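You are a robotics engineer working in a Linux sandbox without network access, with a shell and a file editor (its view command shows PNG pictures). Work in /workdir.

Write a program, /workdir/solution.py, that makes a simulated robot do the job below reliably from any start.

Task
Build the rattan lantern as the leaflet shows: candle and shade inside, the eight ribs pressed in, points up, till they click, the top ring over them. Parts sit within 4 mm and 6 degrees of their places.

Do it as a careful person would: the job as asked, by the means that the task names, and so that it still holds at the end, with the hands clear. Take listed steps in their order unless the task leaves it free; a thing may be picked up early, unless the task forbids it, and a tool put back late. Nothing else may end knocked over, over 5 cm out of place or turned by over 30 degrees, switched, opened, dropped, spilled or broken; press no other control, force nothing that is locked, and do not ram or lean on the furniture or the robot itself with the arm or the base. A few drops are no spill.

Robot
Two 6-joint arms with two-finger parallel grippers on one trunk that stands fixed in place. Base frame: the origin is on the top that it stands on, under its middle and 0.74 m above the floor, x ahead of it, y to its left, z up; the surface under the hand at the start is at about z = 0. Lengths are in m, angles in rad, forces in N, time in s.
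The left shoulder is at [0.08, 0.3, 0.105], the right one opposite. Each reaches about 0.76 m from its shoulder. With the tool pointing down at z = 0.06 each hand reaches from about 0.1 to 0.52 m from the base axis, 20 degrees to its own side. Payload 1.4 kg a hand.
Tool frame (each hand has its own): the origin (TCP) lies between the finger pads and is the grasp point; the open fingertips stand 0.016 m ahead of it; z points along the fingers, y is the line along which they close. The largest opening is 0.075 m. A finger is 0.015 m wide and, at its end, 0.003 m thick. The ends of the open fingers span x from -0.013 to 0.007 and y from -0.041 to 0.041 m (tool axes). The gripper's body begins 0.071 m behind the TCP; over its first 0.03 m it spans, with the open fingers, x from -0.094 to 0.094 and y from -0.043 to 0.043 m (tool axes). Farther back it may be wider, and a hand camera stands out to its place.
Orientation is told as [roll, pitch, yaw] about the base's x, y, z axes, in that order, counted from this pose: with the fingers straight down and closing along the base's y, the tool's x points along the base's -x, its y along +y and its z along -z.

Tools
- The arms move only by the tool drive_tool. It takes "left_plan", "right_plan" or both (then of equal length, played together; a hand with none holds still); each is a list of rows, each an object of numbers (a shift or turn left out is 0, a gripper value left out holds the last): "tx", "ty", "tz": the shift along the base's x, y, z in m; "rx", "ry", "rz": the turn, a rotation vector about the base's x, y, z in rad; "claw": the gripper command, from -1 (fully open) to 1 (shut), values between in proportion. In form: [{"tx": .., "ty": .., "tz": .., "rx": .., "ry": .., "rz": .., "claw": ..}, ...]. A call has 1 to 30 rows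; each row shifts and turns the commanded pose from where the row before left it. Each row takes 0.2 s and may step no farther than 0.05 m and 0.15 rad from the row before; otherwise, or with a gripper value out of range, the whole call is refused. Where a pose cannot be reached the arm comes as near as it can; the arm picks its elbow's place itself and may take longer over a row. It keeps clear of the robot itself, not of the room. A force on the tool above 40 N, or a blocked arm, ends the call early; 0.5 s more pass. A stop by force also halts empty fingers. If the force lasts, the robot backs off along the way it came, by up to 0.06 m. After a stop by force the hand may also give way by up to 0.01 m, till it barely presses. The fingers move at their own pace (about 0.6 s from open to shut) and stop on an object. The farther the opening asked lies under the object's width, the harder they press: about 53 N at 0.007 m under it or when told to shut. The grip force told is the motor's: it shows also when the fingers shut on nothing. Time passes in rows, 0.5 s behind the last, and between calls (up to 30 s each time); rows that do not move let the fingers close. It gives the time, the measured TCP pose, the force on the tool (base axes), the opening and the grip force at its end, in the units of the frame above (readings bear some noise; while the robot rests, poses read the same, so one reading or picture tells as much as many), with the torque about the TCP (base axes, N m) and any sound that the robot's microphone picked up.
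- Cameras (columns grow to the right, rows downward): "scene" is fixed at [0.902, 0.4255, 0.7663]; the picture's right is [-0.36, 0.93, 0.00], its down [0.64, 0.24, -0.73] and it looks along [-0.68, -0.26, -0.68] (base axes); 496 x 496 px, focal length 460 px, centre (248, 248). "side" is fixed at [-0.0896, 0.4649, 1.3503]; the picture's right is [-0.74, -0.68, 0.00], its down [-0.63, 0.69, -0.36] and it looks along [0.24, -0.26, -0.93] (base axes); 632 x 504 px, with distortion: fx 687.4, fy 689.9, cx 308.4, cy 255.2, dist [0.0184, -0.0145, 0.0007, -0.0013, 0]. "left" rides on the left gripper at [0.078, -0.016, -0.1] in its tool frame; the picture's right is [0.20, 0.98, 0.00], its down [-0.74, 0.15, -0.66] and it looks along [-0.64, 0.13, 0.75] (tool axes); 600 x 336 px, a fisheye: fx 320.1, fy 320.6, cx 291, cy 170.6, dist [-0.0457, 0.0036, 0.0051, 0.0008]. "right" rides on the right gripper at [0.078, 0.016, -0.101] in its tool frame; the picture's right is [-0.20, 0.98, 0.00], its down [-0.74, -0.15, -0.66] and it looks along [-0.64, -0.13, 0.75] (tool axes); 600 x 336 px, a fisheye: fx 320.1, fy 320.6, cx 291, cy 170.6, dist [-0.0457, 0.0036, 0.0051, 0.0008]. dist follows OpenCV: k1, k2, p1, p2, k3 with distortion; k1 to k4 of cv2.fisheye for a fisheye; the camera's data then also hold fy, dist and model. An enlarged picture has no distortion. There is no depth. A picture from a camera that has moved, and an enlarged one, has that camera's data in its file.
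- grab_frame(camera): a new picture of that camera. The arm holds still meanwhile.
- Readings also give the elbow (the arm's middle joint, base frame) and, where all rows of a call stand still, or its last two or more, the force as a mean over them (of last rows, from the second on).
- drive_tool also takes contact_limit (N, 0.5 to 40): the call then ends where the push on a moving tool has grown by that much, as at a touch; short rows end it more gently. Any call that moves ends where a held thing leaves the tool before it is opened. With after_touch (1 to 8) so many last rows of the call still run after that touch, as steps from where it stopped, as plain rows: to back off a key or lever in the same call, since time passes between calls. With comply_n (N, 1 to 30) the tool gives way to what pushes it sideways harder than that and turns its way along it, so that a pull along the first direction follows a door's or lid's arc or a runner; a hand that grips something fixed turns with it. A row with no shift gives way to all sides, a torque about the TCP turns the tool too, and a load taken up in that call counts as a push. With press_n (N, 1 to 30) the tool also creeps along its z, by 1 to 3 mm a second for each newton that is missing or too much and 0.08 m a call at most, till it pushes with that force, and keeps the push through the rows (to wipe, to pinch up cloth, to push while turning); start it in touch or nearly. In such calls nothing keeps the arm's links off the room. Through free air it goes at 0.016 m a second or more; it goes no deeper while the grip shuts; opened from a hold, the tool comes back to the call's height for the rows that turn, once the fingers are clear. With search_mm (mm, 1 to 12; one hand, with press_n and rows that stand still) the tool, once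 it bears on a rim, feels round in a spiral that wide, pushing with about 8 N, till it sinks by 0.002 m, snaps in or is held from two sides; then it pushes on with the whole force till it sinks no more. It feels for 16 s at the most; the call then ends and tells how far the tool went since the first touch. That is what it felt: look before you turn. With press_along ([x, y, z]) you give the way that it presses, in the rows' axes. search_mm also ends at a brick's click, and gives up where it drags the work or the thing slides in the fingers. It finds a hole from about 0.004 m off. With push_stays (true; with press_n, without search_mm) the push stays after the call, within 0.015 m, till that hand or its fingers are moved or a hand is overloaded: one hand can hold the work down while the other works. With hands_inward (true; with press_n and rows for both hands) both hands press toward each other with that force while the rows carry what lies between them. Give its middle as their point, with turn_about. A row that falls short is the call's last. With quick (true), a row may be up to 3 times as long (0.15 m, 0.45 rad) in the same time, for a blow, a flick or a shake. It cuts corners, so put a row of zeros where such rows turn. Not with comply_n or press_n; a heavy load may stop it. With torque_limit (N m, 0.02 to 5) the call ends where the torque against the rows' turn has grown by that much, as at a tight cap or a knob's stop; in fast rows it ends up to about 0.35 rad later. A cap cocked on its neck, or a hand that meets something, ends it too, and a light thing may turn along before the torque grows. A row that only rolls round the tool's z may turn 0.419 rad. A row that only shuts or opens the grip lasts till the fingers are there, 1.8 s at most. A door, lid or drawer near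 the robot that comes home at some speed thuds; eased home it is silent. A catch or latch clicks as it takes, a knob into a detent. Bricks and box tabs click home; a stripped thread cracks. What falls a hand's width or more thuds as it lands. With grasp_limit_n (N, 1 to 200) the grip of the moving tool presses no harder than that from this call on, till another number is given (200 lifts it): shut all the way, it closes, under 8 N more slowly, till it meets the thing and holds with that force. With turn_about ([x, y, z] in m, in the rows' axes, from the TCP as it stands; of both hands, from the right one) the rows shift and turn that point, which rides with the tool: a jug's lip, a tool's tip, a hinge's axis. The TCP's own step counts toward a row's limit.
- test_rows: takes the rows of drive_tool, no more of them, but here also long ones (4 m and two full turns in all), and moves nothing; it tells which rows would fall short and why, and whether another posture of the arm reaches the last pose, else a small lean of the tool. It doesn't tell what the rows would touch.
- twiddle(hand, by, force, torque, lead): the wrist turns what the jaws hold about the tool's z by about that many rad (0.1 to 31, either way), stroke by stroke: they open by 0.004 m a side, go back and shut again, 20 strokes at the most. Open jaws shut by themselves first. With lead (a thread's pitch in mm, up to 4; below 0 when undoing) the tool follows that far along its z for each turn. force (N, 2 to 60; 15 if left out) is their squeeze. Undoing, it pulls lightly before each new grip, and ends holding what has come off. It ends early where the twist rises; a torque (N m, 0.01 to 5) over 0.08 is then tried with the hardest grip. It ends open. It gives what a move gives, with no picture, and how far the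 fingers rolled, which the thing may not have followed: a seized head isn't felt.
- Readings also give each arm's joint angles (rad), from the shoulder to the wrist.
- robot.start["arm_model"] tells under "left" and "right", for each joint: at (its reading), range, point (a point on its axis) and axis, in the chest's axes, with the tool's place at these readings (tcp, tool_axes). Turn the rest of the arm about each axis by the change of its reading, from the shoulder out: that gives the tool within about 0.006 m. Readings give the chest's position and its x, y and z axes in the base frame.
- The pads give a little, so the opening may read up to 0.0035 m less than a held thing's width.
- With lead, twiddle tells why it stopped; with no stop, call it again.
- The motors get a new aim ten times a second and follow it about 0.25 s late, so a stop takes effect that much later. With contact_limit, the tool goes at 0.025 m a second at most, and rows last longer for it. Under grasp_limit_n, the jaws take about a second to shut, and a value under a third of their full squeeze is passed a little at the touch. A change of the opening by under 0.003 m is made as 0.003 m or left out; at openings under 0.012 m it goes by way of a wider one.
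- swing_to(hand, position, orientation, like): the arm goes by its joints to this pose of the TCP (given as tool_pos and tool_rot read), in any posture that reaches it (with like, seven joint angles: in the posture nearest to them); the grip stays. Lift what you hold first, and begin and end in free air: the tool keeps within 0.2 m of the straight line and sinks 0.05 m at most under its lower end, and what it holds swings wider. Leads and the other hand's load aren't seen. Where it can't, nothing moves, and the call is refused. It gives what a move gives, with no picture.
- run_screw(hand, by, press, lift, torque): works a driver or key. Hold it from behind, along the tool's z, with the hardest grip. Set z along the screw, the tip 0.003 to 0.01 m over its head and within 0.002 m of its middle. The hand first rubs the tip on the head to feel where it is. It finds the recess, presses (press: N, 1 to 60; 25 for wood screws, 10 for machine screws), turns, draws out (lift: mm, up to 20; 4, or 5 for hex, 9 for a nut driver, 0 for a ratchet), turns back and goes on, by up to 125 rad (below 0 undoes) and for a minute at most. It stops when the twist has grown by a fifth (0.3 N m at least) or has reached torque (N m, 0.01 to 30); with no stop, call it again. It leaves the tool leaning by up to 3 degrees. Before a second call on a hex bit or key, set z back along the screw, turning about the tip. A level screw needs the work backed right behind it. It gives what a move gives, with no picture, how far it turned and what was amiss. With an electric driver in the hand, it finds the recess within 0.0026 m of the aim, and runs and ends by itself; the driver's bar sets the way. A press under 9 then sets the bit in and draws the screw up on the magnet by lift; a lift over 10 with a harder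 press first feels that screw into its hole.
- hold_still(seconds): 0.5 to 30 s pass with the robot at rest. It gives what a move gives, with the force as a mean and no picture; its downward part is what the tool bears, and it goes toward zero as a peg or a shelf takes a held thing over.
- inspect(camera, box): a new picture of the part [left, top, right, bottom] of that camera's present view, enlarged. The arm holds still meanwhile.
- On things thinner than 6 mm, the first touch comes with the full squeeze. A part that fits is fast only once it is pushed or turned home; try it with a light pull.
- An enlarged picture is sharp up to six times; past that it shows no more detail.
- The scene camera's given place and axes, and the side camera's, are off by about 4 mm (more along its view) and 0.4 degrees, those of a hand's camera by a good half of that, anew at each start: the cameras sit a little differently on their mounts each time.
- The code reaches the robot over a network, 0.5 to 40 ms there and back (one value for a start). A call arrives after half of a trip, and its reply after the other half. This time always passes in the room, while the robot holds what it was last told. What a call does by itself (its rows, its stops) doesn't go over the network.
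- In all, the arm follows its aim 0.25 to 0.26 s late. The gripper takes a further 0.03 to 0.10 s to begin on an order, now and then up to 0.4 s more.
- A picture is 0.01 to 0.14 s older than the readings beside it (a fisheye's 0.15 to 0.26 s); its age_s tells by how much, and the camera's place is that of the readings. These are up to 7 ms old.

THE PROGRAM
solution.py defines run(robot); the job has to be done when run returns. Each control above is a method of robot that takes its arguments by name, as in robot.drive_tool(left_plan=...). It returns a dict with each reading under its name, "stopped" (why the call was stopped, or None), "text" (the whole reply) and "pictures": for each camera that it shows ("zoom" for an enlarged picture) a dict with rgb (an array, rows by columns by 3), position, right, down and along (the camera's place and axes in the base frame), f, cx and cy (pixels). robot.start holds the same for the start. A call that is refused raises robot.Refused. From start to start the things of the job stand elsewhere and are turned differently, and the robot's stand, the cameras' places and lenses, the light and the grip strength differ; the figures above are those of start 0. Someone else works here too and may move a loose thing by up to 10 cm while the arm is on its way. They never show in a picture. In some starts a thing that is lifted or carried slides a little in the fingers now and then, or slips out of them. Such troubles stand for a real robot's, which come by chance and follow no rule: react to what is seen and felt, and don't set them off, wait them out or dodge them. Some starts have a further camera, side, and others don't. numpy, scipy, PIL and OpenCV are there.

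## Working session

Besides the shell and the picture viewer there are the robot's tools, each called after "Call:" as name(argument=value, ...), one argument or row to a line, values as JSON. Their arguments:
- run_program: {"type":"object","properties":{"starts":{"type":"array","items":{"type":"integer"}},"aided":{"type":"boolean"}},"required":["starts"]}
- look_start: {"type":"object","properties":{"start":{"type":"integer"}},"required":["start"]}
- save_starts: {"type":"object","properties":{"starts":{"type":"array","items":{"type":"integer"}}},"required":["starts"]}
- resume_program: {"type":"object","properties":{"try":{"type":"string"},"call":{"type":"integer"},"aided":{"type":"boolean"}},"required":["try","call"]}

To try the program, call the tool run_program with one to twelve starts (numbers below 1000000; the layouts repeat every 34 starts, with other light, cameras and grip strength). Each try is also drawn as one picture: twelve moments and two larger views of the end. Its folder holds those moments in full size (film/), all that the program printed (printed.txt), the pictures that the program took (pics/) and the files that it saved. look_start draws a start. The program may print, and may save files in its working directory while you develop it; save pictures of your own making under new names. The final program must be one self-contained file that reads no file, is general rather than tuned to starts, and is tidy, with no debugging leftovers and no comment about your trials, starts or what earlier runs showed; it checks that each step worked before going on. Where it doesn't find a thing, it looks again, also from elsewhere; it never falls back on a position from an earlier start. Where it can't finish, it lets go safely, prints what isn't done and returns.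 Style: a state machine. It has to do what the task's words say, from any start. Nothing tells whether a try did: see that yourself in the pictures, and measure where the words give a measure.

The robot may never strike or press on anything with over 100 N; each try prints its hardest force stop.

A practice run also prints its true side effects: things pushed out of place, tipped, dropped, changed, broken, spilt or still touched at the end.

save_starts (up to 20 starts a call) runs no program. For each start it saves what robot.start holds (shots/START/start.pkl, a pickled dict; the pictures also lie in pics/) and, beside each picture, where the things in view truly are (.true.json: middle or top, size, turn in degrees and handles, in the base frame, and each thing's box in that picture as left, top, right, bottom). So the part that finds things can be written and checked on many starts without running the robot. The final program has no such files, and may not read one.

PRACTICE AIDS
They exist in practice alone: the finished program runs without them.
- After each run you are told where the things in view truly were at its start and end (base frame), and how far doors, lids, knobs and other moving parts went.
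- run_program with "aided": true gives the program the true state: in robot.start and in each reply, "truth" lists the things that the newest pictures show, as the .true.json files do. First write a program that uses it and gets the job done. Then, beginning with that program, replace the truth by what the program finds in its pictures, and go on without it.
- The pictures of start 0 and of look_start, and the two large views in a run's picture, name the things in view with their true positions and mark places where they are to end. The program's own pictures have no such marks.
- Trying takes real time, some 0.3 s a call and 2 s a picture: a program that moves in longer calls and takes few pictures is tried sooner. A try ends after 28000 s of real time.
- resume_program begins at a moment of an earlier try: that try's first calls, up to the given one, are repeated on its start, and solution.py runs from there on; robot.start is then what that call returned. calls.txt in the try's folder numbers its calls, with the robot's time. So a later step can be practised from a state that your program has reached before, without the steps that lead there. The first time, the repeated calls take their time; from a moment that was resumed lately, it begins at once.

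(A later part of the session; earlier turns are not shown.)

```bash
cd /workdir; cat src/g_job.py
```

```text
# ---------------------------------------------------------------- the job

PRESS_FORCES = (5, 10, 13, 16, 19, 23, 27)
MOST_SETBACKS = 11


class Job:
    """The state machine. Each state is a method that returns the next, or None at the end."""

    def __init__(self, robot):
        self.rig = Rig(robot)
        self.sight = Sight(self.rig)
        self.plan = self.held = self.focus = None
        self.setbacks = self.clicks = 0
        self.mishaps = Trouble, robot.Refused, ValueError

    @property
    def world(self):
        return self.sight.world

    def run(self, state):
        while state is not None:
            try:
                state = state()
            except self.mishaps as mishap:
                state = self.setback(f"{state.__name__}: {mishap}", self.recover)

    def setback(self, text, remedy):
        """Count a step that failed or went aside; give the remedy while there is still patience."""
        print(text)
        self.setbacks += 1
        return remedy if self.setbacks <= MOST_SETBACKS else self.give_up

    # What is in the hand

    def in_hand(self):
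        """The held part as it should now be."""
        part = self.plan.part
        part.pose = self.plan.arm.hand @ self.held
        return part

    def hold(self, held):
        self.held = held
        self.plan.arm.load = NO_LOAD if held is None else self.plan.part.kind.balls(held)

    def grip_is_right(self):
        width = METHODS[self.plan.part.kind].width
        return max(width - 0.005, 0.001) < self.plan.arm.width < width + 0.006

    def check_grip(self):
        if not self.grip_is_right():
            raise Trouble(f"the {self.plan.part.kind.name} is not in the fingers")

    def is_holding(self):
        return self.held is not None and self.grip_is_right()

    def has_clicked(self):
        return self.plan.part.kind is RIB and self.rig.clicks > self.clicks

    def loosen(self, shift, tilt):
        """Allow that the held part may have shifted and swung about the fingers by so much."""
        part = self.in_hand()
        play = spread_of(shift, shift, tilt, tilt * (part.kind is RING))
        part.doubt = part.doubt + carried_to(play, self.plan.arm.hand.p, part.pose.p)

    def hand_for(self, shift):
        return self.plan.goal.shifted(shift) @ self.held.inverse

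    def working_space(self):
        """The arm at the first stop and at the goal."""
        plan = self.plan
        hand = plan.goal @ plan.grip
        shifts = plan.stops[0], 0.05 * UP, 0
        return [plan.arm.solid(hand.shifted(shift), plan.arm.load) for shift in shifts]

    def travel(self, goal, opening=None):
        """Take the working arm to the goal; the other makes way if need be."""
        arm, other = self.plan.arm, self.plan.arm.other
        space = [arm.solid(hand, arm.load) for hand in (arm.hand, goal)]
        crowded = other.clearance(other.hand, space[1:]) < 0.04
        if crowded or not arm.travel(goal, self.sight.obstacles(), opening):
            self.sight.park(other, space)
            if not arm.travel(goal, self.sight.obstacles(), opening):
                raise Trouble(f"the {arm.side} arm has no free way")

    def home_in(self, stand_off, first=False):
        """Look at the part to be taken, and keep at this stand-off from it till the looks agree."""
        plan, part = self.plan, self.plan.part
        for look in range(3):
            if self.sight.refind(plan.arm, part, first and not look) < 0.006:
                return
            plan.arm.move(part.pose @ plan.grip @ stand_off)
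        raise Trouble(f"the {part.kind.name}'s place is unsure")

    def miss(self, stop, sure):
        """Measure the held part: how far it is from a stop sideways, and how far it is turned."""
        plan, part = self.plan, self.in_hand()
        fit = self.sight.measure(part, plan.seat, plan.arm.other, self.working_space(), sure)
        self.check_grip()
        if fit is None:
            raise Trouble(f"the {part.kind.name} in the hand is not made out")
        part.doubt = fit.doubt
        self.hold(plan.arm.hand.inverse @ fit.pose)
        gap = fit.pose.gap(plan.goal.shifted(stop))
        return norm(gap[:2]), norm(gap[3:])

    def come_down_to(self, stop):
        """Reach a stop from above, so that the joints' play lies as it will further down."""
        self.plan.arm.move(self.hand_for(stop + 0.005 * UP), self.hand_for(stop), step=0.008)
        self.loosen(0.0005, 0.003)

    def descend(self, beside):
        """Lower the held part stage by stage, mending the aim anew where it pushes a rib out of its
        click; tell whether it got down."""
        plan = self.plan
        for height in METHODS[plan.part.kind].stages:
            for _ in range(3):
                plan.arm.move(self.hand_for(beside + height * UP), step=0.004, touching=height < 0.006)
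                if (self.in_hand().pose.p - plan.goal.p)[2] > max(height, 0) + 0.004:
                    return False
                if self.rig.clicks >= self.clicks:
                    break
        return True

    def let_go(self):
        """Open the fingers and draw them off upward, as far as the arm reaches."""
        arm, method = self.plan.arm, METHODS[self.plan.part.kind]
        self.in_hand()
        self.hold(None)
        arm.grip(min(method.width + 0.016, OPEN_WIDTH))
        raised = arm.hand.shifted(np.outer([0.05, 0.04, 0.03], UP))
        arm.move(raised[np.argmax(arm.linkage.inverse(raised)[1] > [0.05, 0.05, -9])], step=0.015)

    def put_down(self):
        plan = self.plan
        plan.arm.move(self.hand_for(0.01 * UP), self.hand_for(-0.001 * UP), step=0.008, touching=True)
        self.let_go()
        plan.part.pose = plan.goal
        plan.part.doubt = spread_of(0.005, 0.001, 0.05, plan.part.kind.spin / 3)
        self.world.loose.append(plan.part)

    def back_out(self, seats):
        """Raise the held part to its first stop, and plan anew for the first of these seats that will do."""
        plan, arm = self.plan, self.plan.arm
        height = (self.in_hand().pose.p - plan.goal.p)[2]
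        if height < plan.stops[0][2]:
            arm.move(arm.hand.shifted((plan.stops[0][2] - height) * UP), step=0.01)
        self.loosen(0.003, 0.05)
        plans = (replan(self.world, self.rig, arm, plan.part, self.held.inverse, seat) for seat in seats)
        self.plan = next(filter(None, plans), plan)

    # States

    def begin(self):
        for arm in self.rig.arms.values():
            arm.rise()
        if self.world is None:
            self.sight.find_base()
        return self.calibrate

    def calibrate(self):
        self.sight.calibrate()
        return self.survey

    def survey(self):
        self.sight.survey(self.focus, self.world.open_seats[0].kind)
        return self.choose

    def choose(self):
        """Pick the next seat in the leaflet's order, a part for it and a way to get it there."""
        world = self.world
        if not world.open_seats:
            return self.finish
        kind = world.open_seats[0].kind
        parts = [part for part in world.loose if part.kind is kind]
        if not parts:
            return self.survey
        parts = [part for part in parts if norm((part.middle - world.base.p)[:2]) < BASE_RADIUS + 0.04] or parts
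        if kind is RIB and not any(part.kind is RIB for part in world.built) and not self.setbacks:
            rank_seats(world, self.rig)
        seat = max((seat for seat in world.open_seats if seat.kind is kind),
                   key=lambda seat: any(enters(part, seat) for part in parts))
        parts = [part for part in parts if enters(part, seat)] or parts
        planner = Planner(world, self.rig, parts, seat, self.setbacks / 2)
        self.plan = planner.direct(parts) or planner.indirect()
        if self.plan is None:
            raise Trouble(f"no arm can take the {kind.name} as it lies")
        self.focus, self.clicks = self.plan.part.middle * [1, 1, 0], self.rig.clicks
        return self.approach

    def approach(self):
        """Look whether the part is still there, and go before it."""
        plan, arm, part = self.plan, self.plan.arm, self.plan.part
        hand = part.pose @ plan.grip
        self.world.tried.append(hand)
        space = [arm.solid(one) for one in (hand, lifted(part.pose, hand, plan.lift))]
        if arm.other.clearance(arm.other.hand, space) < 0.04:
            self.sight.park(arm.other, space)
        seen = self.sight.face(arm, part, (hand @ APPROACH @ arm.chain.mount).p)
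        if seen:
            self.sight.refind(arm, part, first=True)
        self.travel(part.pose @ plan.grip @ APPROACH, METHODS[part.kind].opening)
        self.sight.glance(part)
        self.home_in(APPROACH, first=not seen)
        return self.grasp

    def grasp(self):
        """Go round the part, seeing on the way that it is still there; take it and lift it."""
        plan, arm, part = self.plan, self.plan.arm, self.plan.part
        arm.move(part.pose @ plan.grip @ APPROACH, part.pose @ plan.grip @ NEAR)
        self.home_in(NEAR)
        hand = part.pose @ plan.grip
        arm.move(hand, step=0.01, touching=True)
        if self.sight.refind(arm, part) > 0.008:
            raise Trouble(f"the {part.kind.name} has shifted")
        self.world.loose.remove(part)
        taken = arm.hand.inverse @ part.pose
        arm.grip(0)
        self.check_grip()
        self.hold(taken.shifted((plan.grip.inverse.p - taken.p) * LEFT))
        if part.kind is RIB and plan.seat and enters(part, plan.seat) and self.setbacks % 3:
            pose = self.in_hand().pose
            plan.goal = Pose(pose.p + (plan.goal.p - pose.p) * UP, pose.R)
            return self.press
        part.doubt = spread_of()
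        self.loosen(0.003, 0.05)
        arm.move(lifted(part.pose, hand, 0.03), lifted(part.pose, hand, plan.lift), step=0.015)
        return self.carry

    def carry(self):
        self.check_grip()
        self.travel(self.hand_for(self.plan.stops[0]))
        self.check_grip()
        if self.plan.seat is None:
            return self.lay_aside
        self.sight.post(self.plan.arm.other, self.plan.seat, self.working_space())
        return self.align

    def align(self):
        """Go by the stops to just over the seat, mending the aim by what the cameras see."""
        plan, slack = self.plan, METHODS[self.plan.part.kind].slack
        for k, stop in enumerate(plan.stops):
            last = k == len(plan.stops) - 1
            for attempt in range(4):
                if k or attempt:
                    self.come_down_to(stop)
                off, turned = self.miss(stop, slack / 2 if last else 0.0015)
                if off < (slack if last else 0.012) and turned < (0.025 if last else 0.12):
                    break
        return self.insert

    def insert(self):
        """Lower the part into its guide; if it stands on the edge, lift it and line it up anew."""
        plan, kind = self.plan, self.plan.part.kind
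        method = METHODS[kind]
        for attempt in range(8):
            if self.descend((attempt > 1) * 0.8 * method.slack * heading(2.4 * attempt)):
                return self.press if kind is RIB else self.release
            self.come_down_to(plan.stops[-1])
            self.loosen(0.001, 0.03)
            for _ in range(3):
                if self.miss(plan.stops[-1], method.slack / 2)[0] < method.slack:
                    break
                self.come_down_to(plan.stops[-1])
        raise Trouble(f"the {kind.name} does not go in")

    def press(self):
        self.plan.arm.press(self.hand_for(0), PRESS_FORCES, self.has_clicked)
        return self.release

    def release(self):
        self.let_go()
        return self.check

    def check(self):
        """A rib has clicked, or the part is seen to sit in its place; if not, it counts as loose again."""
        plan, part, world = self.plan, self.plan.part, self.world
        if not self.has_clicked():
            part.pose, part.doubt = plan.goal, spread_of(0.002, 0.002, 0.02, 0.02 * (part.kind is RING))
            fit = self.sight.measure(part, plan.seat, plan.arm.other, [], 0.0012)
            if fit is None:
                raise Trouble(f"the {part.kind.name} is not seen in its place")
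            part.pose, part.doubt = fit.pose, fit.doubt
            off = part.middle - plan.seat.middle
            if norm(off) > 0.0035 or off[2] > METHODS[part.kind].proud or part.pose.tilt > rad(4):
                world.loose.append(part)
                return self.setback(f"check: the {part.kind.name} is {norm(off) * 1000:.0f} mm off", self.choose)
        world.built.append(plan.seat if part.kind is RIB else part)
        world.open_seats.remove(plan.seat)
        self.setbacks, self.clicks = 0, self.rig.clicks
        return self.choose

    def lay_aside(self):
        self.put_down()
        return self.setback(f"The {self.plan.part.kind.name} is laid down, to be taken anew.", self.choose)

    def recover(self):
        """With a part in hand try again or lay it aside; without, clear the view and look round."""
        if self.plan is not None and self.has_clicked():
            return self.check if self.held is None else self.release
        if self.is_holding():
            self.back_out([self.plan.seat, None] if self.setbacks % 3 else [None])
            return self.carry
        if self.plan is not None:
            self.focus = self.plan.arm.hand.p * [1, 1, 0]
            self.hold(None)
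            self.plan.arm.grip(max(self.plan.arm.width, METHODS[self.plan.part.kind].opening))
        for arm in self.rig.arms.values():
            arm.rise()
        if not self.sight.calibrated:
            return self.begin
        for arm in self.rig.arms.values():
            self.sight.park(arm)
        return self.survey

    def finish(self):
        for arm in self.rig.arms.values():
            self.sight.park(arm)
        print("The lantern is built.")

    def give_up(self):
        """Put down what is held, take the hands away and tell what is left to do."""
        if self.is_holding() and not self.has_clicked():
            with suppress(*self.mishaps):
                self.back_out([None])
                self.travel(self.hand_for(self.plan.stops[0]))
                self.put_down()
        if self.held is not None:
            with suppress(*self.mishaps):
                self.plan.arm.touch_down()
                self.let_go()
        for arm in self.rig.arms.values():
            with suppress(*self.mishaps):
                arm.rise()
                self.sight.park(arm)
        left = [seat.kind.name for seat in self.world.open_seats] if self.world else ["all of it"]
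        print("Not done:", ", ".join(left) or "drawing the hands back")


def run(robot):
    job = Job(robot)
    job.run(job.begin)
```

```bash
cd /workdir; cat src/f_sight.py
```

```text
# ---------------------------------------------------------------- looking for and at parts

NARROW = 0.004
NO_POINTS = np.zeros((0, 3))
BASE_PLAY = spread_of(0.001, 0.0002, 0.002, 0.012)


class Sight:
    """Moves the cameras about and keeps the world up to date with what they see."""

    def __init__(self, rig):
        self.rig, self.world, self.base_doubt = rig, None, None
        self.calibrated = self.surveyed = False

    def obstacles(self):
        known = self.world.obstacles() if self.world else [POST]
        return known + [TABLE if self.surveyed else UNSEEN]

    def park(self, arm, away_from=(), showing=NO_POINTS):
        """Draw an arm back, clear of these solids and leaving these points to the fixed cameras."""
        rests = arm.rests()
        cost = np.linspace(0, 0.15, len(rests.p))
        if away_from:
            cost += 10 * np.maximum(0.1 - arm.clearance(rests, away_from), 0)
        for eye, _ in self.rig.fixed.values() if len(showing) else []:
            cost += [arm.solid(rests[k]).hides(showing, eye.p).mean() for k in range(len(cost))]
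        if not arm.go_to_any(rests[np.argsort(cost)], self.obstacles(), 0.01, NARROW):
            raise Trouble(f"the {arm.side} arm finds no way back")

    def aim_at(self, arm, wish, avoiding=()):
        """Bring an arm's camera to the wished view; tell whether it got there."""
        screens = [arm.other.solid()] + (self.world.screens() if self.world else [])
        return arm.go_to_any(arm.vantages(wish, screens)[0], self.obstacles() + list(avoiding), 0.03, NARROW)

    def find_base(self):
        """Look with the fixed cameras, the arms out of their way; failing that, with the hands'."""
        rig = self.rig
        middle = np.c_[tuple(grid(np.linspace(0.24, 0.4, 7), np.linspace(-0.3, 0.3, 21), [BOARD]))]
        for arm in rig.arms.values():
            self.park(arm, showing=middle)
        if any(map(self.spot_base, rig.fixed)):
            return
        for arm in rig.arms.values():
            for inward in 0.15, 0.3, 0.0:
                spot = arm.foot + 0.25 * AHEAD - inward * np.sign(arm.foot[1]) * LEFT
                if self.aim_at(arm, Wish(spot + 2 * HOLES, 0.4, 60)) and self.spot_base(arm.side):
                    return
            self.park(arm)
        raise Trouble("the lantern's base is not in sight")

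    def spot_base(self, name):
        """Look for the base with one camera; tell whether it showed. The top ring is much like it."""
        for place in base_places(self.rig.frame(name))[:3]:
            pose = Pose(place)
            if self.rig.sees(name, BASE.rims(pose), []) > 0.6:
                view = self.rig.zoom(name, BASE.rims(pose), 0.015)
                base, ring = (Fit([view], kind.shape, pose, spread_of(0.012, spin=kind.spin))
                              for kind in (BASE, RING))
                if base.support > max(0.55, ring.support):
                    self.world, self.base_doubt = World(base.pose), base.doubt
                    return True
        return False

    def learn_from_base(self, name):
        """Better a camera's pose by a look at the base, if that shows well."""
        base = self.world.base
        eye, doubt = self.rig.eye(name)
        if self.rig.sees(name, BASE.rims(base), []) > 0.4:
            margin = 0.01 + 2 * np.sqrt(carried_to(doubt, eye.p, base.p).diagonal()[:3].max())
            fit = Fit([self.rig.zoom(name, BASE.rims(base), margin)], base_shape, base, spread_of())
            if fit.seen.sum() > max(0.5 * fit.expected.sum(), 70):
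                self.rig.learn(fit)

    def calibrate(self):
        """Let every camera see the base, the hands' from several sides."""
        base = self.world.base
        holes = base.at(HOLES + (BASE_HEIGHT + 0.001) * UP)
        for arm in self.rig.arms.values():
            eyes = []
            while len(arm.chain.sightings) < 4:
                if len(eyes) == 9:
                    raise Trouble(f"the {arm.side} camera does not make out the base")
                if self.aim_at(arm, Wish(holes, 0.3, 55, eyes)):
                    self.learn_from_base(arm.side)
                eyes.append(self.rig.eye(arm.side)[0].p)
            self.park(arm, showing=BASE.rims(base))
        self.settle_base()
        for name in self.rig.fixed:
            self.learn_from_base(name)
        self.calibrated = True

    def settle_base(self):
        """Shift and turn the base to where it best agrees with what both arms have seen."""
        base, chains = self.world.base, [arm.chain for arm in self.rig.arms.values()]
        firmness, pull = map(sum, zip(*(chain.pull_on(base) for chain in chains)))
        step = self.base_doubt @ np.linalg.solve(np.eye(6) + firmness @ self.base_doubt, pull)
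        self.world = World(base.nudged(step))
        for chain in chains:
            chain.follow(self.world.base @ base.inverse)

    def sweep(self, spots):
        """Pictures of the table round each of these spots, from the arms that are near it."""
        views = []
        for arm in self.rig.arms.values():
            eyes = []
            for spot in spots:
                far, farther = (norm(spot - one.foot) for one in (arm, arm.other))
                points = spot + np.vstack([0.11 * heading(np.arange(6) * np.pi / 3) + 0.04 * UP, [0.15 * UP]])
                for elevation in (65, 50, 45) if far <= farther else (50,) if far < 0.6 else ():
                    if self.aim_at(arm, Wish(points, 0.4, elevation, eyes[-2:])):
                        views.append(self.rig.frame(arm.side))
                        eyes.append(views[-1].pose.p)
            if eyes:
                self.park(arm, showing=np.array(spots))
        return views + [self.rig.frame(name) for name in self.rig.fixed]

    def survey(self, focus, wanted):
        """Look round the focus first, then all over the table, till every loose part is known."""
        world, self.surveyed, views = self.world, False, []
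        along = [world.base.p + [-0.03, y, 0] for y in (-0.27, 0.0, 0.22, 0.42)]
        beside = [world.base.p + [x, y, 0] for x, y in zip(*grid([-0.16, 0.08], [-0.35, -0.1, 0.15, 0.4]))]
        for spots in [[focus]] * (focus is not None) + [along, beside]:
            views = views[-8:] + self.sweep(spots)
            self.confirm(views, world.loose)
            for kind in METHODS:
                if world.missing(kind):
                    self.search(views, kind)
            if not any(map(world.missing, METHODS)):
                break
        self.surveyed = True
        if not any(part.kind is wanted for part in world.loose):
            raise Trouble(f"no loose {wanted.name} is in sight")

    def fit_part(self, views, part, doubt):
        world, kind = self.world, part.kind
        return Fit(views, kind.shape, part.pose, doubt, world.screens(part), world.twins(kind, part))

    def confirm(self, views, parts):
        """Forget those of the loose parts that these views show not to be in their places."""
        for part in list(parts):
            fit = self.fit_part(views, part, part.doubt + spread_of(0.002, 0.001, 0.02))
            if fit.support >= 0.4:
                part.pose, part.doubt = fit.pose, fit.doubt
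            elif fit.expected.sum() > (120 if part.kind is RIB else 70):
                self.world.loose.remove(part)

    def glance(self, but):
        """See with the fixed cameras that the bulky parts which the arms pass by have not been moved."""
        bulky = [part for part in self.world.loose if part.kind in (CANDLE, SHADE) and part is not but]
        if bulky:
            points = np.vstack([part.kind.rims(part.pose) for part in bulky])
            names = [name for name in self.rig.fixed if self.rig.sees(name, points, []) > 0.5]
            self.confirm([self.rig.zoom(name, points, 0.03) for name in names], bulky if names else [])
        for part in set(bulky) - set(self.world.loose):
            raise Trouble(f"the {part.kind.name} has been moved")

    def search(self, views, kind):
        """Add the missing parts of a kind that the views show, standing or fallen."""
        world, volume = self.world, Volume(views, kind, self.world.board)
        for tilt in STANDING, FALLEN:
            wanted = world.missing(kind)
            found = volume.candidates(world.screens() + world.bounds[:2], tilt)[:wanted + 3]
            merits = [merit for merit, _ in found if merit > 0.5 * found[0][0]]
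            guesses = [Part(kind, pose) for _, pose in found[:len(merits)]]
            fits = [self.try_guess(views, guess, guesses[:wanted - 1]) for guess in guesses]
            for fit, _ in sorted(zip(fits, merits), key=lambda pair: -pair[0].proof * pair[1]):
                part = Part(kind, fit.pose, fit.doubt)
                body = kind.balls(fit.pose)[:, :3]
                apart = all(np.median(other.solid().distance(body)) > 0 for other in world.loose + world.built)
                if fit.proof > 0.5 and fit.support > 0.4 and apart and world.missing(kind):
                    world.loose.append(part)
            world.note_racks()
            if not world.missing(kind):
                return

    def try_guess(self, views, guess, guesses):
        """The best fit near a guess, which the other guesses may hide; if fallen, either way round."""
        world, kind, fits = self.world, guess.kind, []
        twins = world.twins(kind) + [other.solid(0.002) for other in guesses if other is not guess]
        screens = world.screens() + world.racks_under([guess])
        spread = spread_of(0.005, 0.005, 0.08, max(kind.spin, 0.008 / kind.height * (guess.pose.tilt > 1)))
        for pose in [guess.pose] + [kind.flipped(guess.pose)] * int(guess.pose.tilt > 1):
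            fits.append(Fit(views, kind.shape, pose, carried_to(spread, guess.middle, pose.p), screens, twins))
        return max(fits, key=lambda fit: fit.proof)

    def face(self, arm, part, unlike):
        """Bring the arm's camera near a loose part, on another side than the given eye."""
        kind = part.kind
        points = kind.rims(part.pose, np.linspace(0.25, 1, 4) * kind.height)
        wish = Wish(points, 0.15 + kind.radius + kind.height / 3, 45, [unlike], (), self.world.twins(kind, part))
        return self.aim_at(arm, wish)

    def refind(self, arm, part, first=False):
        """Place a loose part as this arm's camera now sees it; tell how far that is from before.

        The first look has to show it; a later one only must not show it gone.
        """
        view = self.rig.zoom(arm.side, part.kind.rims(part.pose), 0.025)
        doubt = part.doubt + first * carried_to(view.doubt, view.pose.p, part.pose.p)
        view.doubt = spread_of(0.0003, 0.0003, 0.001, 0.001)
        fits = [self.fit_part([view], part, doubt + carried_to(extra, part.middle, part.pose.p))
                for extra in (spread_of(0.002, 0.002, 0.008, 0.02), spread_of(0.008, 0.002, 0.03, 0.1))]
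        fit = fits[int(fits[1].support > fits[0].support + 0.15)]
        if fit.seen.sum() < 0.5 * max(fit.expected.sum(), 30 * first):
            self.world.loose.remove(part)
            raise Trouble(f"the {part.kind.name} is not where it was seen")
        before, part.pose, part.doubt = part.middle, fit.pose, fit.doubt
        return norm(part.middle - before)

    def post(self, watcher, seat, avoiding, unlike=()):
        return self.aim_at(watcher, self.world.wish_for(seat, unlike), avoiding)

    def anchored(self, name, part):
        """An enlarged view of a part at the lantern, posed by the lantern in it; None if it can't be."""
        world, kind = self.world, part.kind
        points = kind.rims(part.pose, (0.02, 0.07) if kind is RIB else None)
        if self.rig.sees(name, points, world.screens()) < 0.3:
            return None
        view = self.rig.zoom(name, np.vstack([points, BASE.rims(world.base)]), 0.012)
        view.doubt = view.doubt + carried_to(BASE_PLAY, world.base.p, view.pose.p)
        screens = [other.solid(-0.001) for other in world.built + world.loose] + [part.solid(0.003)]
        fit = Fit([view], world.shape, world.base, spread_of(), screens, grain=0.002)
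        if fit.support < 0.4:
            return None
        view.pose, view.doubt = fit.poses()[1], fit.eye_doubts[0] + spread_of(5e-5, 5e-5, 1e-4, 1e-4)
        return view

    def measure(self, part, seat, watcher, extra, sure):
        """A fit of a part near its seat, from more sides till its place is sure to this much."""
        names, views, fit = list(self.rig.lenses), [], None
        for more in range(3):
            if more and not self.post(watcher, seat, extra, [view.pose.p for view in views]):
                continue
            views += filter(None, (self.anchored(name, part) for name in names))
            names = [watcher.side]
            for doubt in part.doubt, 4 * part.doubt + spread_of(0.008, 0.006, 0.08):
                fit = self.fit_part(views, part, doubt)
                if fit.supports[:1].sum() > 0.55 or fit.support > 0.45:
                    break
            else:
                fit = None
            if fit is not None and np.linalg.eigvalsh(fit.doubt[:2, :2]).max() < sure ** 2:
                break
        return fit
```

```bash
cd /workdir; cat src/d_rig.py
```

```text
# ---------------------------------------------------------------- driving and looking

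OPEN_WIDTH = 0.075
ROW_KEYS = ("tx", "ty", "tz", "rx", "ry", "rz")
NO_LOAD = np.zeros((0, 4))

# Balls that fill a finger (x, z, radius) and the rest of the hand (x, y, z, radius), in mm.
FINGER = np.array([(-2, 14, 2), (5, 14, 2), (-10, 4, 2.5), (-2, 4, 2.5), (5, 4, 2.5),
                   (-20, -7, 3), (-8, -7, 3), (4, -7, 3), (-31, -19, 4), (-19, -19, 4),
                   (-8, -19, 4), (3, -19, 4), (-43, -34, 7), (-28, -34, 7), (-13, -34, 7),
                   (1, -34, 7), (-60, -54, 12), (-32, -54, 12), (-4, -54, 12), (-85, -63, 12)]) / 1e3
PALM = np.array([(x, y, -80, 14) for x in (-82, -56, -30, -5) for y in (-31, 0, 31)]
                + [(-44, 0, z, 32) for z in (-110, -145, -180)] + [(-82, 0, -100, 18)]) / 1e3
LINK_RADII = [0.058] + [0.046] * 8


class Trouble(Exception):
    """A step did not go as planned; the text tells what was seen or felt."""


@dataclass
class Wish:
    """A view that is wanted: of the needed points, from about this distance and elevation (degrees).

    It should show the welcome points too, come from another side than the eyes in unlike,
    and have none of the twins behind the points.
    """
    needed: np.ndarray
    distance: float
    elevation: float
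    unlike: tuple = ()
    welcome: tuple = ()
    twins: tuple = ()


class Arm:
    """Poses here are true ones; only aim and reading are in the motors' terms."""

    def __init__(self, rig, side):
        self.rig, self.side = rig, side
        self.chain = Chain(rig.robot.start, side)
        self.linkage = Linkage(self.chain)
        self.foot = self.linkage.foot
        self.column = Drum(Pose(self.foot), 0.06, 0, 0.25)
        self.plinth = Block(Pose(self.foot), [-0.052, -0.118, 0], [0.052, 0.118, 0.064])
        stalk = np.linspace([-0.015, 0, -0.125], self.chain.mount.at([0, 0, -0.011]), 8)
        self.palm = np.vstack([PALM, np.c_[stalk, [0.006] * 7 + [0.02]]])
        self.load, self.lag = NO_LOAD, np.zeros(6)
        self.note(rig.robot.start)
        self.aim = self.reading

    def note(self, reply):
        side = self.side
        self.reading = Pose(reply[side + "_tool_pos"], from_rpy(reply[side + "_tool_rot"]))
        self.width = reply[side + "_grip_width"]
        q = np.array(reply[side + "_joint angles"])[self.chain.used]
        exact = self.chain.solve(self.reading, q, true=False, margin=-0.05)
        self.q = q if exact is None else exact

    @property
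    def hand(self):
        return self.chain.hand(self.q)

    @property
    def other(self):
        return self.rig.arms["left" if self.side == "right" else "right"]

    def hand_balls(self, width=None):
        """The hand as balls (x, y, z, radius) in its own frame."""
        x, z, r = FINGER.T
        y = (self.width if width is None else width) / 2 + r
        return np.vstack([np.c_[x, y, z, r], np.c_[x, -y, z, r], self.palm])

    def balls(self, hands, width=None, load=NO_LOAD):
        """The arm with its hand and a load as centres and radii, for each of these hand poses."""
        joints = self.linkage.forward(self.linkage.inverse(hands)[0])[1]
        shoulder, elbow, knuckle, wrist = np.moveaxis(joints, -2, 0)
        motor = wrist + 0.066 * unit(np.cross(wrist - knuckle, np.cross(UP, wrist - self.foot)))
        links = [*np.linspace(elbow, knuckle, 6), *np.linspace(shoulder, elbow, 5)[2:4], motor]
        own = np.vstack([self.hand_balls(width), load])
        return (np.concatenate([np.stack(links, -2), hands.at(own[:, :3])], -2),
                np.r_[LINK_RADII, own[:, 3]])

    def solid(self, hand=None, load=NO_LOAD):
        return Balls(*self.balls(hand or self.hand, load=load))

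    def gaps(self, hands, solids, width=None, load=NO_LOAD):
        """For each hand pose, the balls' centres and their gaps to the solids and the arms' feet."""
        centres, radii = self.balls(hands, width, load)
        gaps = nearest([*solids, self.other.column, self.other.plinth], centres)
        hand = np.s_[..., len(LINK_RADII):]
        gaps[hand] = np.minimum(gaps, nearest([self.column, self.plinth], centres))[hand]
        return centres, gaps - radii

    def clearance(self, hands, solids, width=None, load=NO_LOAD):
        return self.gaps(hands, solids, width, load)[1].min(-1)

    def angles_for(self, hand):
        q = self.chain.solve(hand, self.linkage.inverse(hand)[0])
        if q is None:
            raise Trouble(f"a pose is out of the {self.side} arm's reach")
        return q

    def send(self, aims, opening=None, **options):
        """Command these read poses, one a row, and give the last reply."""
        rows = []
        for aim in aims:
            rows.append(dict(zip(ROW_KEYS, map(float, self.aim.gap(aim)))))
            self.aim = aim
        if opening is not None:
            rows[0]["claw"] = float(np.clip(1 - 2 * opening / OPEN_WIDTH, -1, 1))
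        for first in range(0, len(rows), 30):
            reply = self.rig.call("drive_tool", **{self.side + "_plan": rows[first:first + 30]}, **options)
            if reply["stopped"] or "out of reach" in reply["text"]:
                self.aim = self.reading
                raise Trouble(f"the {self.side} arm stopped: {reply['stopped'] or 'out of reach'}")
        return reply

    def grip(self, opening):
        self.send([self.aim], opening)

    def move(self, *goals, step=0.02, opening=None, touching=False):
        """Go in straight lines through these poses; in free air, learn how far the joints lag."""
        aims = [self.aim]
        for goal in goals:
            start, q = aims[-1], self.angles_for(goal)
            gap = start.gap(self.chain.read(q + self.lag))
            count = int(max(norm(gap[:3]) / step, norm(gap[3:]) / min(0.12, 6 * step))) + 1
            aims += [start.nudged(gap * k / count) for k in range(1, count + 1)]
        reply = self.send(aims[1:], opening)
        if not touching:
            self.lag = np.clip(self.lag + 0.7 * (q - self.q), -0.04, 0.04)
        return reply

    def press(self, goal, forces, done):
        """Push straight down toward the goal, harder step by step till done() holds, and ease off."""
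        bias = self.lag
        for k, force in enumerate(forces):
            if done():
                break
            q = self.angles_for(goal.shifted(UP * min(0, self.hand.p[2] - goal.p[2])))
            if k > 0:
                bias = bias + 0.7 * (q - self.q)
            aim = self.chain.read(q + bias - force * self.chain.yielding(self.q))
            self.send([self.aim.nudged(self.aim.gap(aim) / 2), aim])
        self.move(goal.shifted(UP * (self.hand.p[2] - goal.p[2])), step=0.01, touching=True)

    def touch_down(self):
        """Lower the hand till it or its load meets something."""
        with suppress(Trouble):
            self.send([self.aim.shifted(-depth * UP) for depth in np.arange(1, 31) * 0.01], contact_limit=8)

    def rise(self, height=0.24):
        """Lift the hand over the things on the table, leaning and shifting it as its reach needs."""
        hand = self.hand
        if hand.p[2] < height - 0.02:
            out = heading(bearing(hand.p - self.foot))
            lean, back, short = grid(rad(np.arange(-21, 60, 7)), np.arange(-2, 5) * 0.03, np.arange(4) / 4)
            steps = np.hstack([np.outer((1 - short) * (height - hand.p[2]), UP) - np.outer(back, out),
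                               np.outer(lean, np.cross(out, UP))])
            rooms = [self.linkage.inverse(hand.nudged(share * steps))[1] for share in (0.5, 1)]
            shortfall = np.maximum([[0.1], [0.2]] - np.array(rooms), 0).sum(0)
            with suppress(Trouble):
                self.move(hand.nudged(steps[np.argmin(abs(lean) + 8 * abs(back) + 8 * short + 30 * shortfall)]))

    def route(self, goal, solids, width=None):
        """Joint angles between which the arm can sweep freely to the goal, or None."""
        solids = solids + [self.other.solid(load=self.other.load)]
        ends = self.linkage.inverse(self.hand)[0], self.linkage.inverse(goal)[0]
        low, high = self.linkage.limits.T + [[0.1], [-0.1]]
        places, room = self.gaps(self.linkage.forward(np.array(ends))[0], solids, width, self.load)

        def free(angles):
            """Near an end, each ball may be as close to things as it is there."""
            centres, gaps = self.gaps(self.linkage.forward(angles)[0], solids, width, self.load)
            wanted = (room - 0.003 + 0.15 * norm(centres[:, None] - places, axis=-1)).min(1)
            return (gaps > np.minimum(wanted, 0.022)).all(-1)

        def passable(a, b):
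            way = np.linspace(a, b, int(np.abs(b - a).max() / 0.03) + 2)
            return free(way[2::5]).all() and free(way).all()

        if passable(*ends):
            return []
        random = self.rig.random
        for scatter in 0.15, 0.25, 0.4:
            along = random.uniform(-0.1, 1.1, (200, 1))
            nodes = ends[0] + along * (ends[1] - ends[0]) + random.normal(0, scatter, (200, 6)) * SWAY
            nodes = nodes[((nodes > low) & (nodes < high)).all(1)]
            nodes = nodes[self.linkage.inverse(self.linkage.forward(nodes)[0])[1] > 0.1]
            nodes = np.vstack([ends, nodes[free(nodes)]])
            way = shortest_way(nodes, passable)
            if way is not None:
                return way
        return None

    def travel(self, goal, solids, opening=None):
        """Go to the goal round the solids and the other arm; tell whether there was a way."""
        vias = self.route(goal, solids, max(self.width, opening or 0))
        if vias is None:
            return False
        aims, start, self.lag = [], self.q, np.zeros(6)
        for stop in [*(self.linkage.forward(via)[0] for via in vias), goal]:
            end = self.chain.solve(stop, self.linkage.inverse(stop)[0], margin=0.02)
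            if end is None:
                return False
            hands = self.linkage.forward(np.linspace(start, end, 9))[0]
            gaps = np.array([hands[k].gap(hands[k + 1]) for k in range(8)]).reshape(8, 2, 3)
            count = int(8 * (norm(gaps, axis=-1) / [0.035, 0.12]).max()) + 1
            shares = np.r_[0.4, np.arange(1, count), count - 0.3, count] / count
            aims += [self.chain.read(start + (end - start) * share) for share in shares]
            start = end
        self.send(aims, opening)
        if norm(self.hand.p - goal.p) > 0.025:
            self.aim = self.reading
            raise Trouble(f"the {self.side} arm did not arrive")
        return True

    def vantages(self, wish, screens):
        """Hand poses for the wished view past the screens, the best first, and how much each misses."""
        random, count = self.rig.random, 12000
        needed, distance, elevation = wish.needed, wish.distance, rad(wish.elevation)
        points, middle = np.vstack([needed, *wish.welcome]), np.mean(needed, axis=0)
        lens, mount = self.rig.lenses[self.side], self.chain.mount
        far = distance * np.exp(random.normal(0, 0.22, count))
        high = np.clip(random.normal(elevation, 0.28, count), 0.15, 1.55)
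        around, spin = random.uniform(-np.pi, np.pi, (2, count))
        out = np.cos(high)[:, None] * heading(around) + np.sin(high)[:, None] * UP
        rays = lens.ray(random.uniform([0.15, 0.12], [0.85, 0.45], (count, 2)) * lens.size)
        eyes = Pose(middle + far[:, None] * out, about(out, spin) @ swing(rays, -out))
        hands = eyes @ mount.inverse
        angles, room = self.linkage.inverse(hands)
        cost = (2 * np.log(far / distance) ** 2 + (high - elevation) ** 2
                + 0.05 * np.abs(angles - self.q).sum(-1) + 0.05 * (angles[:, 4] - np.pi / 2) ** 2)
        for eye in wish.unlike:
            cost += np.maximum(out @ unit(eye - middle), 0) ** 4
        keep = np.flatnonzero(room > 0.12)
        keep = keep[np.argsort(cost[keep])[:1200]]
        hands, eyes, cost = hands[keep], eyes[keep], cost[keep]
        local, own = hands.inverse.at(points), self.hand_balls(0)
        seen = (lens.inside(lens.project(mount.local(local)), 15)
                & ~Balls(own[:, :3], own[:, 3]).hides(local, mount.p)
                & ~hidden_by(screens, points, eyes.p[:, None])
                & ~hidden_by(wish.twins, 3 * points - 2 * eyes.p[:, None], eyes.p[:, None]))
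        missed = 1 - seen[:, :len(needed)].mean(1)
        order = np.argsort(cost + 4 * missed + 1.5 * (1 - seen.mean(1)))
        return hands[order], missed[order]

    def go_to_any(self, hands, solids, margin, opening=None):
        """Travel to the first of these poses that is free and has a way; tell whether one had."""
        crowd, tried = solids + [self.other.solid(load=self.other.load)], 0
        for first in range(0, len(hands.p), 60):
            some = hands[first:first + 60]
            for k in np.flatnonzero(self.clearance(some, crowd, opening) > margin):
                if self.travel(some[k], solids, opening):
                    return True
                tried += 1
                if tried == 3:
                    return False
        return False

    def rests(self):
        """Poses in which the arm is drawn back and up, the outward ones first."""
        azimuth, reach = grid(rad(np.array([30, 50, 10, 70, -10, -30, -50])), [0.22, 0.3])
        azimuth = azimuth * np.sign(self.foot[1])
        return Pose(self.foot + reach[:, None] * heading(azimuth) + 0.28 * UP, tool_axes(azimuth, rad(38)))


SWAY = np.array([0.7, 1, 1, 1, 0.5, 0.5])


def shortest_way(nodes, passable):
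    """The nodes on a short way from the first to the second, testing only the steps it needs."""
    lengths = norm((nodes[:, None] - nodes) / SWAY, axis=-1)
    costs, sure = lengths + lengths ** 2 / 3 + 0.3, set()
    for _ in range(40):
        before, way = dijkstra(costs, indices=1, return_predecessors=True)[1], [0]
        while way[-1] > 1 or len(way) == 1:
            way.append(before[way[-1]])
        if way[-1] != 1:
            return None
        for a, b in zip(way, way[1:]):
            if (a, b) not in sure and not passable(nodes[a], nodes[b]):
                costs[a, b] = costs[b, a] = np.inf
                break
            sure.add((a, b))
        else:
            return list(nodes[way[1:-1]])
    return None


class Rig:
    """The robot with its two arms and its cameras."""

    def __init__(self, robot):
        self.robot, self.random, self.clicks = robot, np.random.default_rng(0), 0
        self.arms = {side: Arm(self, side) for side in ("left", "right")}
        pictures = robot.start["pictures"]
        self.lenses = {name: Lens(picture) for name, picture in pictures.items()}
        self.fixed = {name: (camera_pose(picture), spread_of(0.005, 0.005, 0.007, 0.007))
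                      for name, picture in pictures.items() if name not in self.arms}

    def call(self, control, **arguments):
        """Use a control, note the readings, and keep count of the push fits that are heard to be home."""
        reply = getattr(self.robot, control)(**arguments)
        for arm in self.arms.values():
            if arm.side + "_tool_pos" in reply:
                arm.note(reply)
        heard = reply.get("heard") or ""
        self.clicks += heard.count("snap") - heard.count("pop")
        return reply

    def eye(self, name):
        if name in self.fixed:
            return self.fixed[name]
        arm = self.arms[name]
        return arm.chain.camera_doubt(arm.q)

    def solids(self):
        return [solid for arm in self.arms.values() for solid in (arm.solid(), arm.column)]

    def sees(self, name, points, screens):
        """The share of these points that the camera has in plain sight."""
        eye, lens = self.eye(name)[0], self.lenses[name]
        return np.mean(lens.inside(lens.project(eye.local(points)))
                       & ~hidden_by(self.solids() + screens, points, eye.p))

    def view(self, name, picture):
        angles = self.arms[name].q if name in self.arms else None
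        return View(name, picture, *self.eye(name), angles, self.solids())

    def frame(self, name):
        return self.view(name, self.call("grab_frame", camera=name)["pictures"][name])

    def zoom(self, name, points, margin=0.01):
        """An enlarged view of the space round these points."""
        eye, lens = self.eye(name)[0], self.lenses[name]
        cloud = np.reshape(points, (-1, 1, 3)) + margin * np.vstack([np.eye(3), -np.eye(3)])
        uv = np.clip(lens.project(eye.local(cloud.reshape(-1, 3))), 0, lens.size)
        low, high = uv.min(0), uv.max(0)
        side = np.minimum(max((high - low).max(), lens.size.max() / 6), lens.size)
        low = np.clip((low + high - side) / 2, 0, lens.size - side)
        box = [int(v) for v in (*low, *(low + side))]
        return self.view(name, self.call("inspect", camera=name, box=box)["pictures"]["zoom"])

    def learn(self, fit):
        """Better a camera's pose from a fit of its one view to something that is known."""
        view = fit.views[0]
        eye, firmness = fit.sighting()
        if view.name in self.arms:
            self.arms[view.name].chain.learn(view.angles, eye, firmness)
        else:
            pose, doubt = self.fixed[view.name]
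            doubt = np.linalg.inv(np.linalg.inv(doubt) + firmness)
            self.fixed[view.name] = pose.nudged(doubt @ firmness @ pose.gap(eye)), doubt
```

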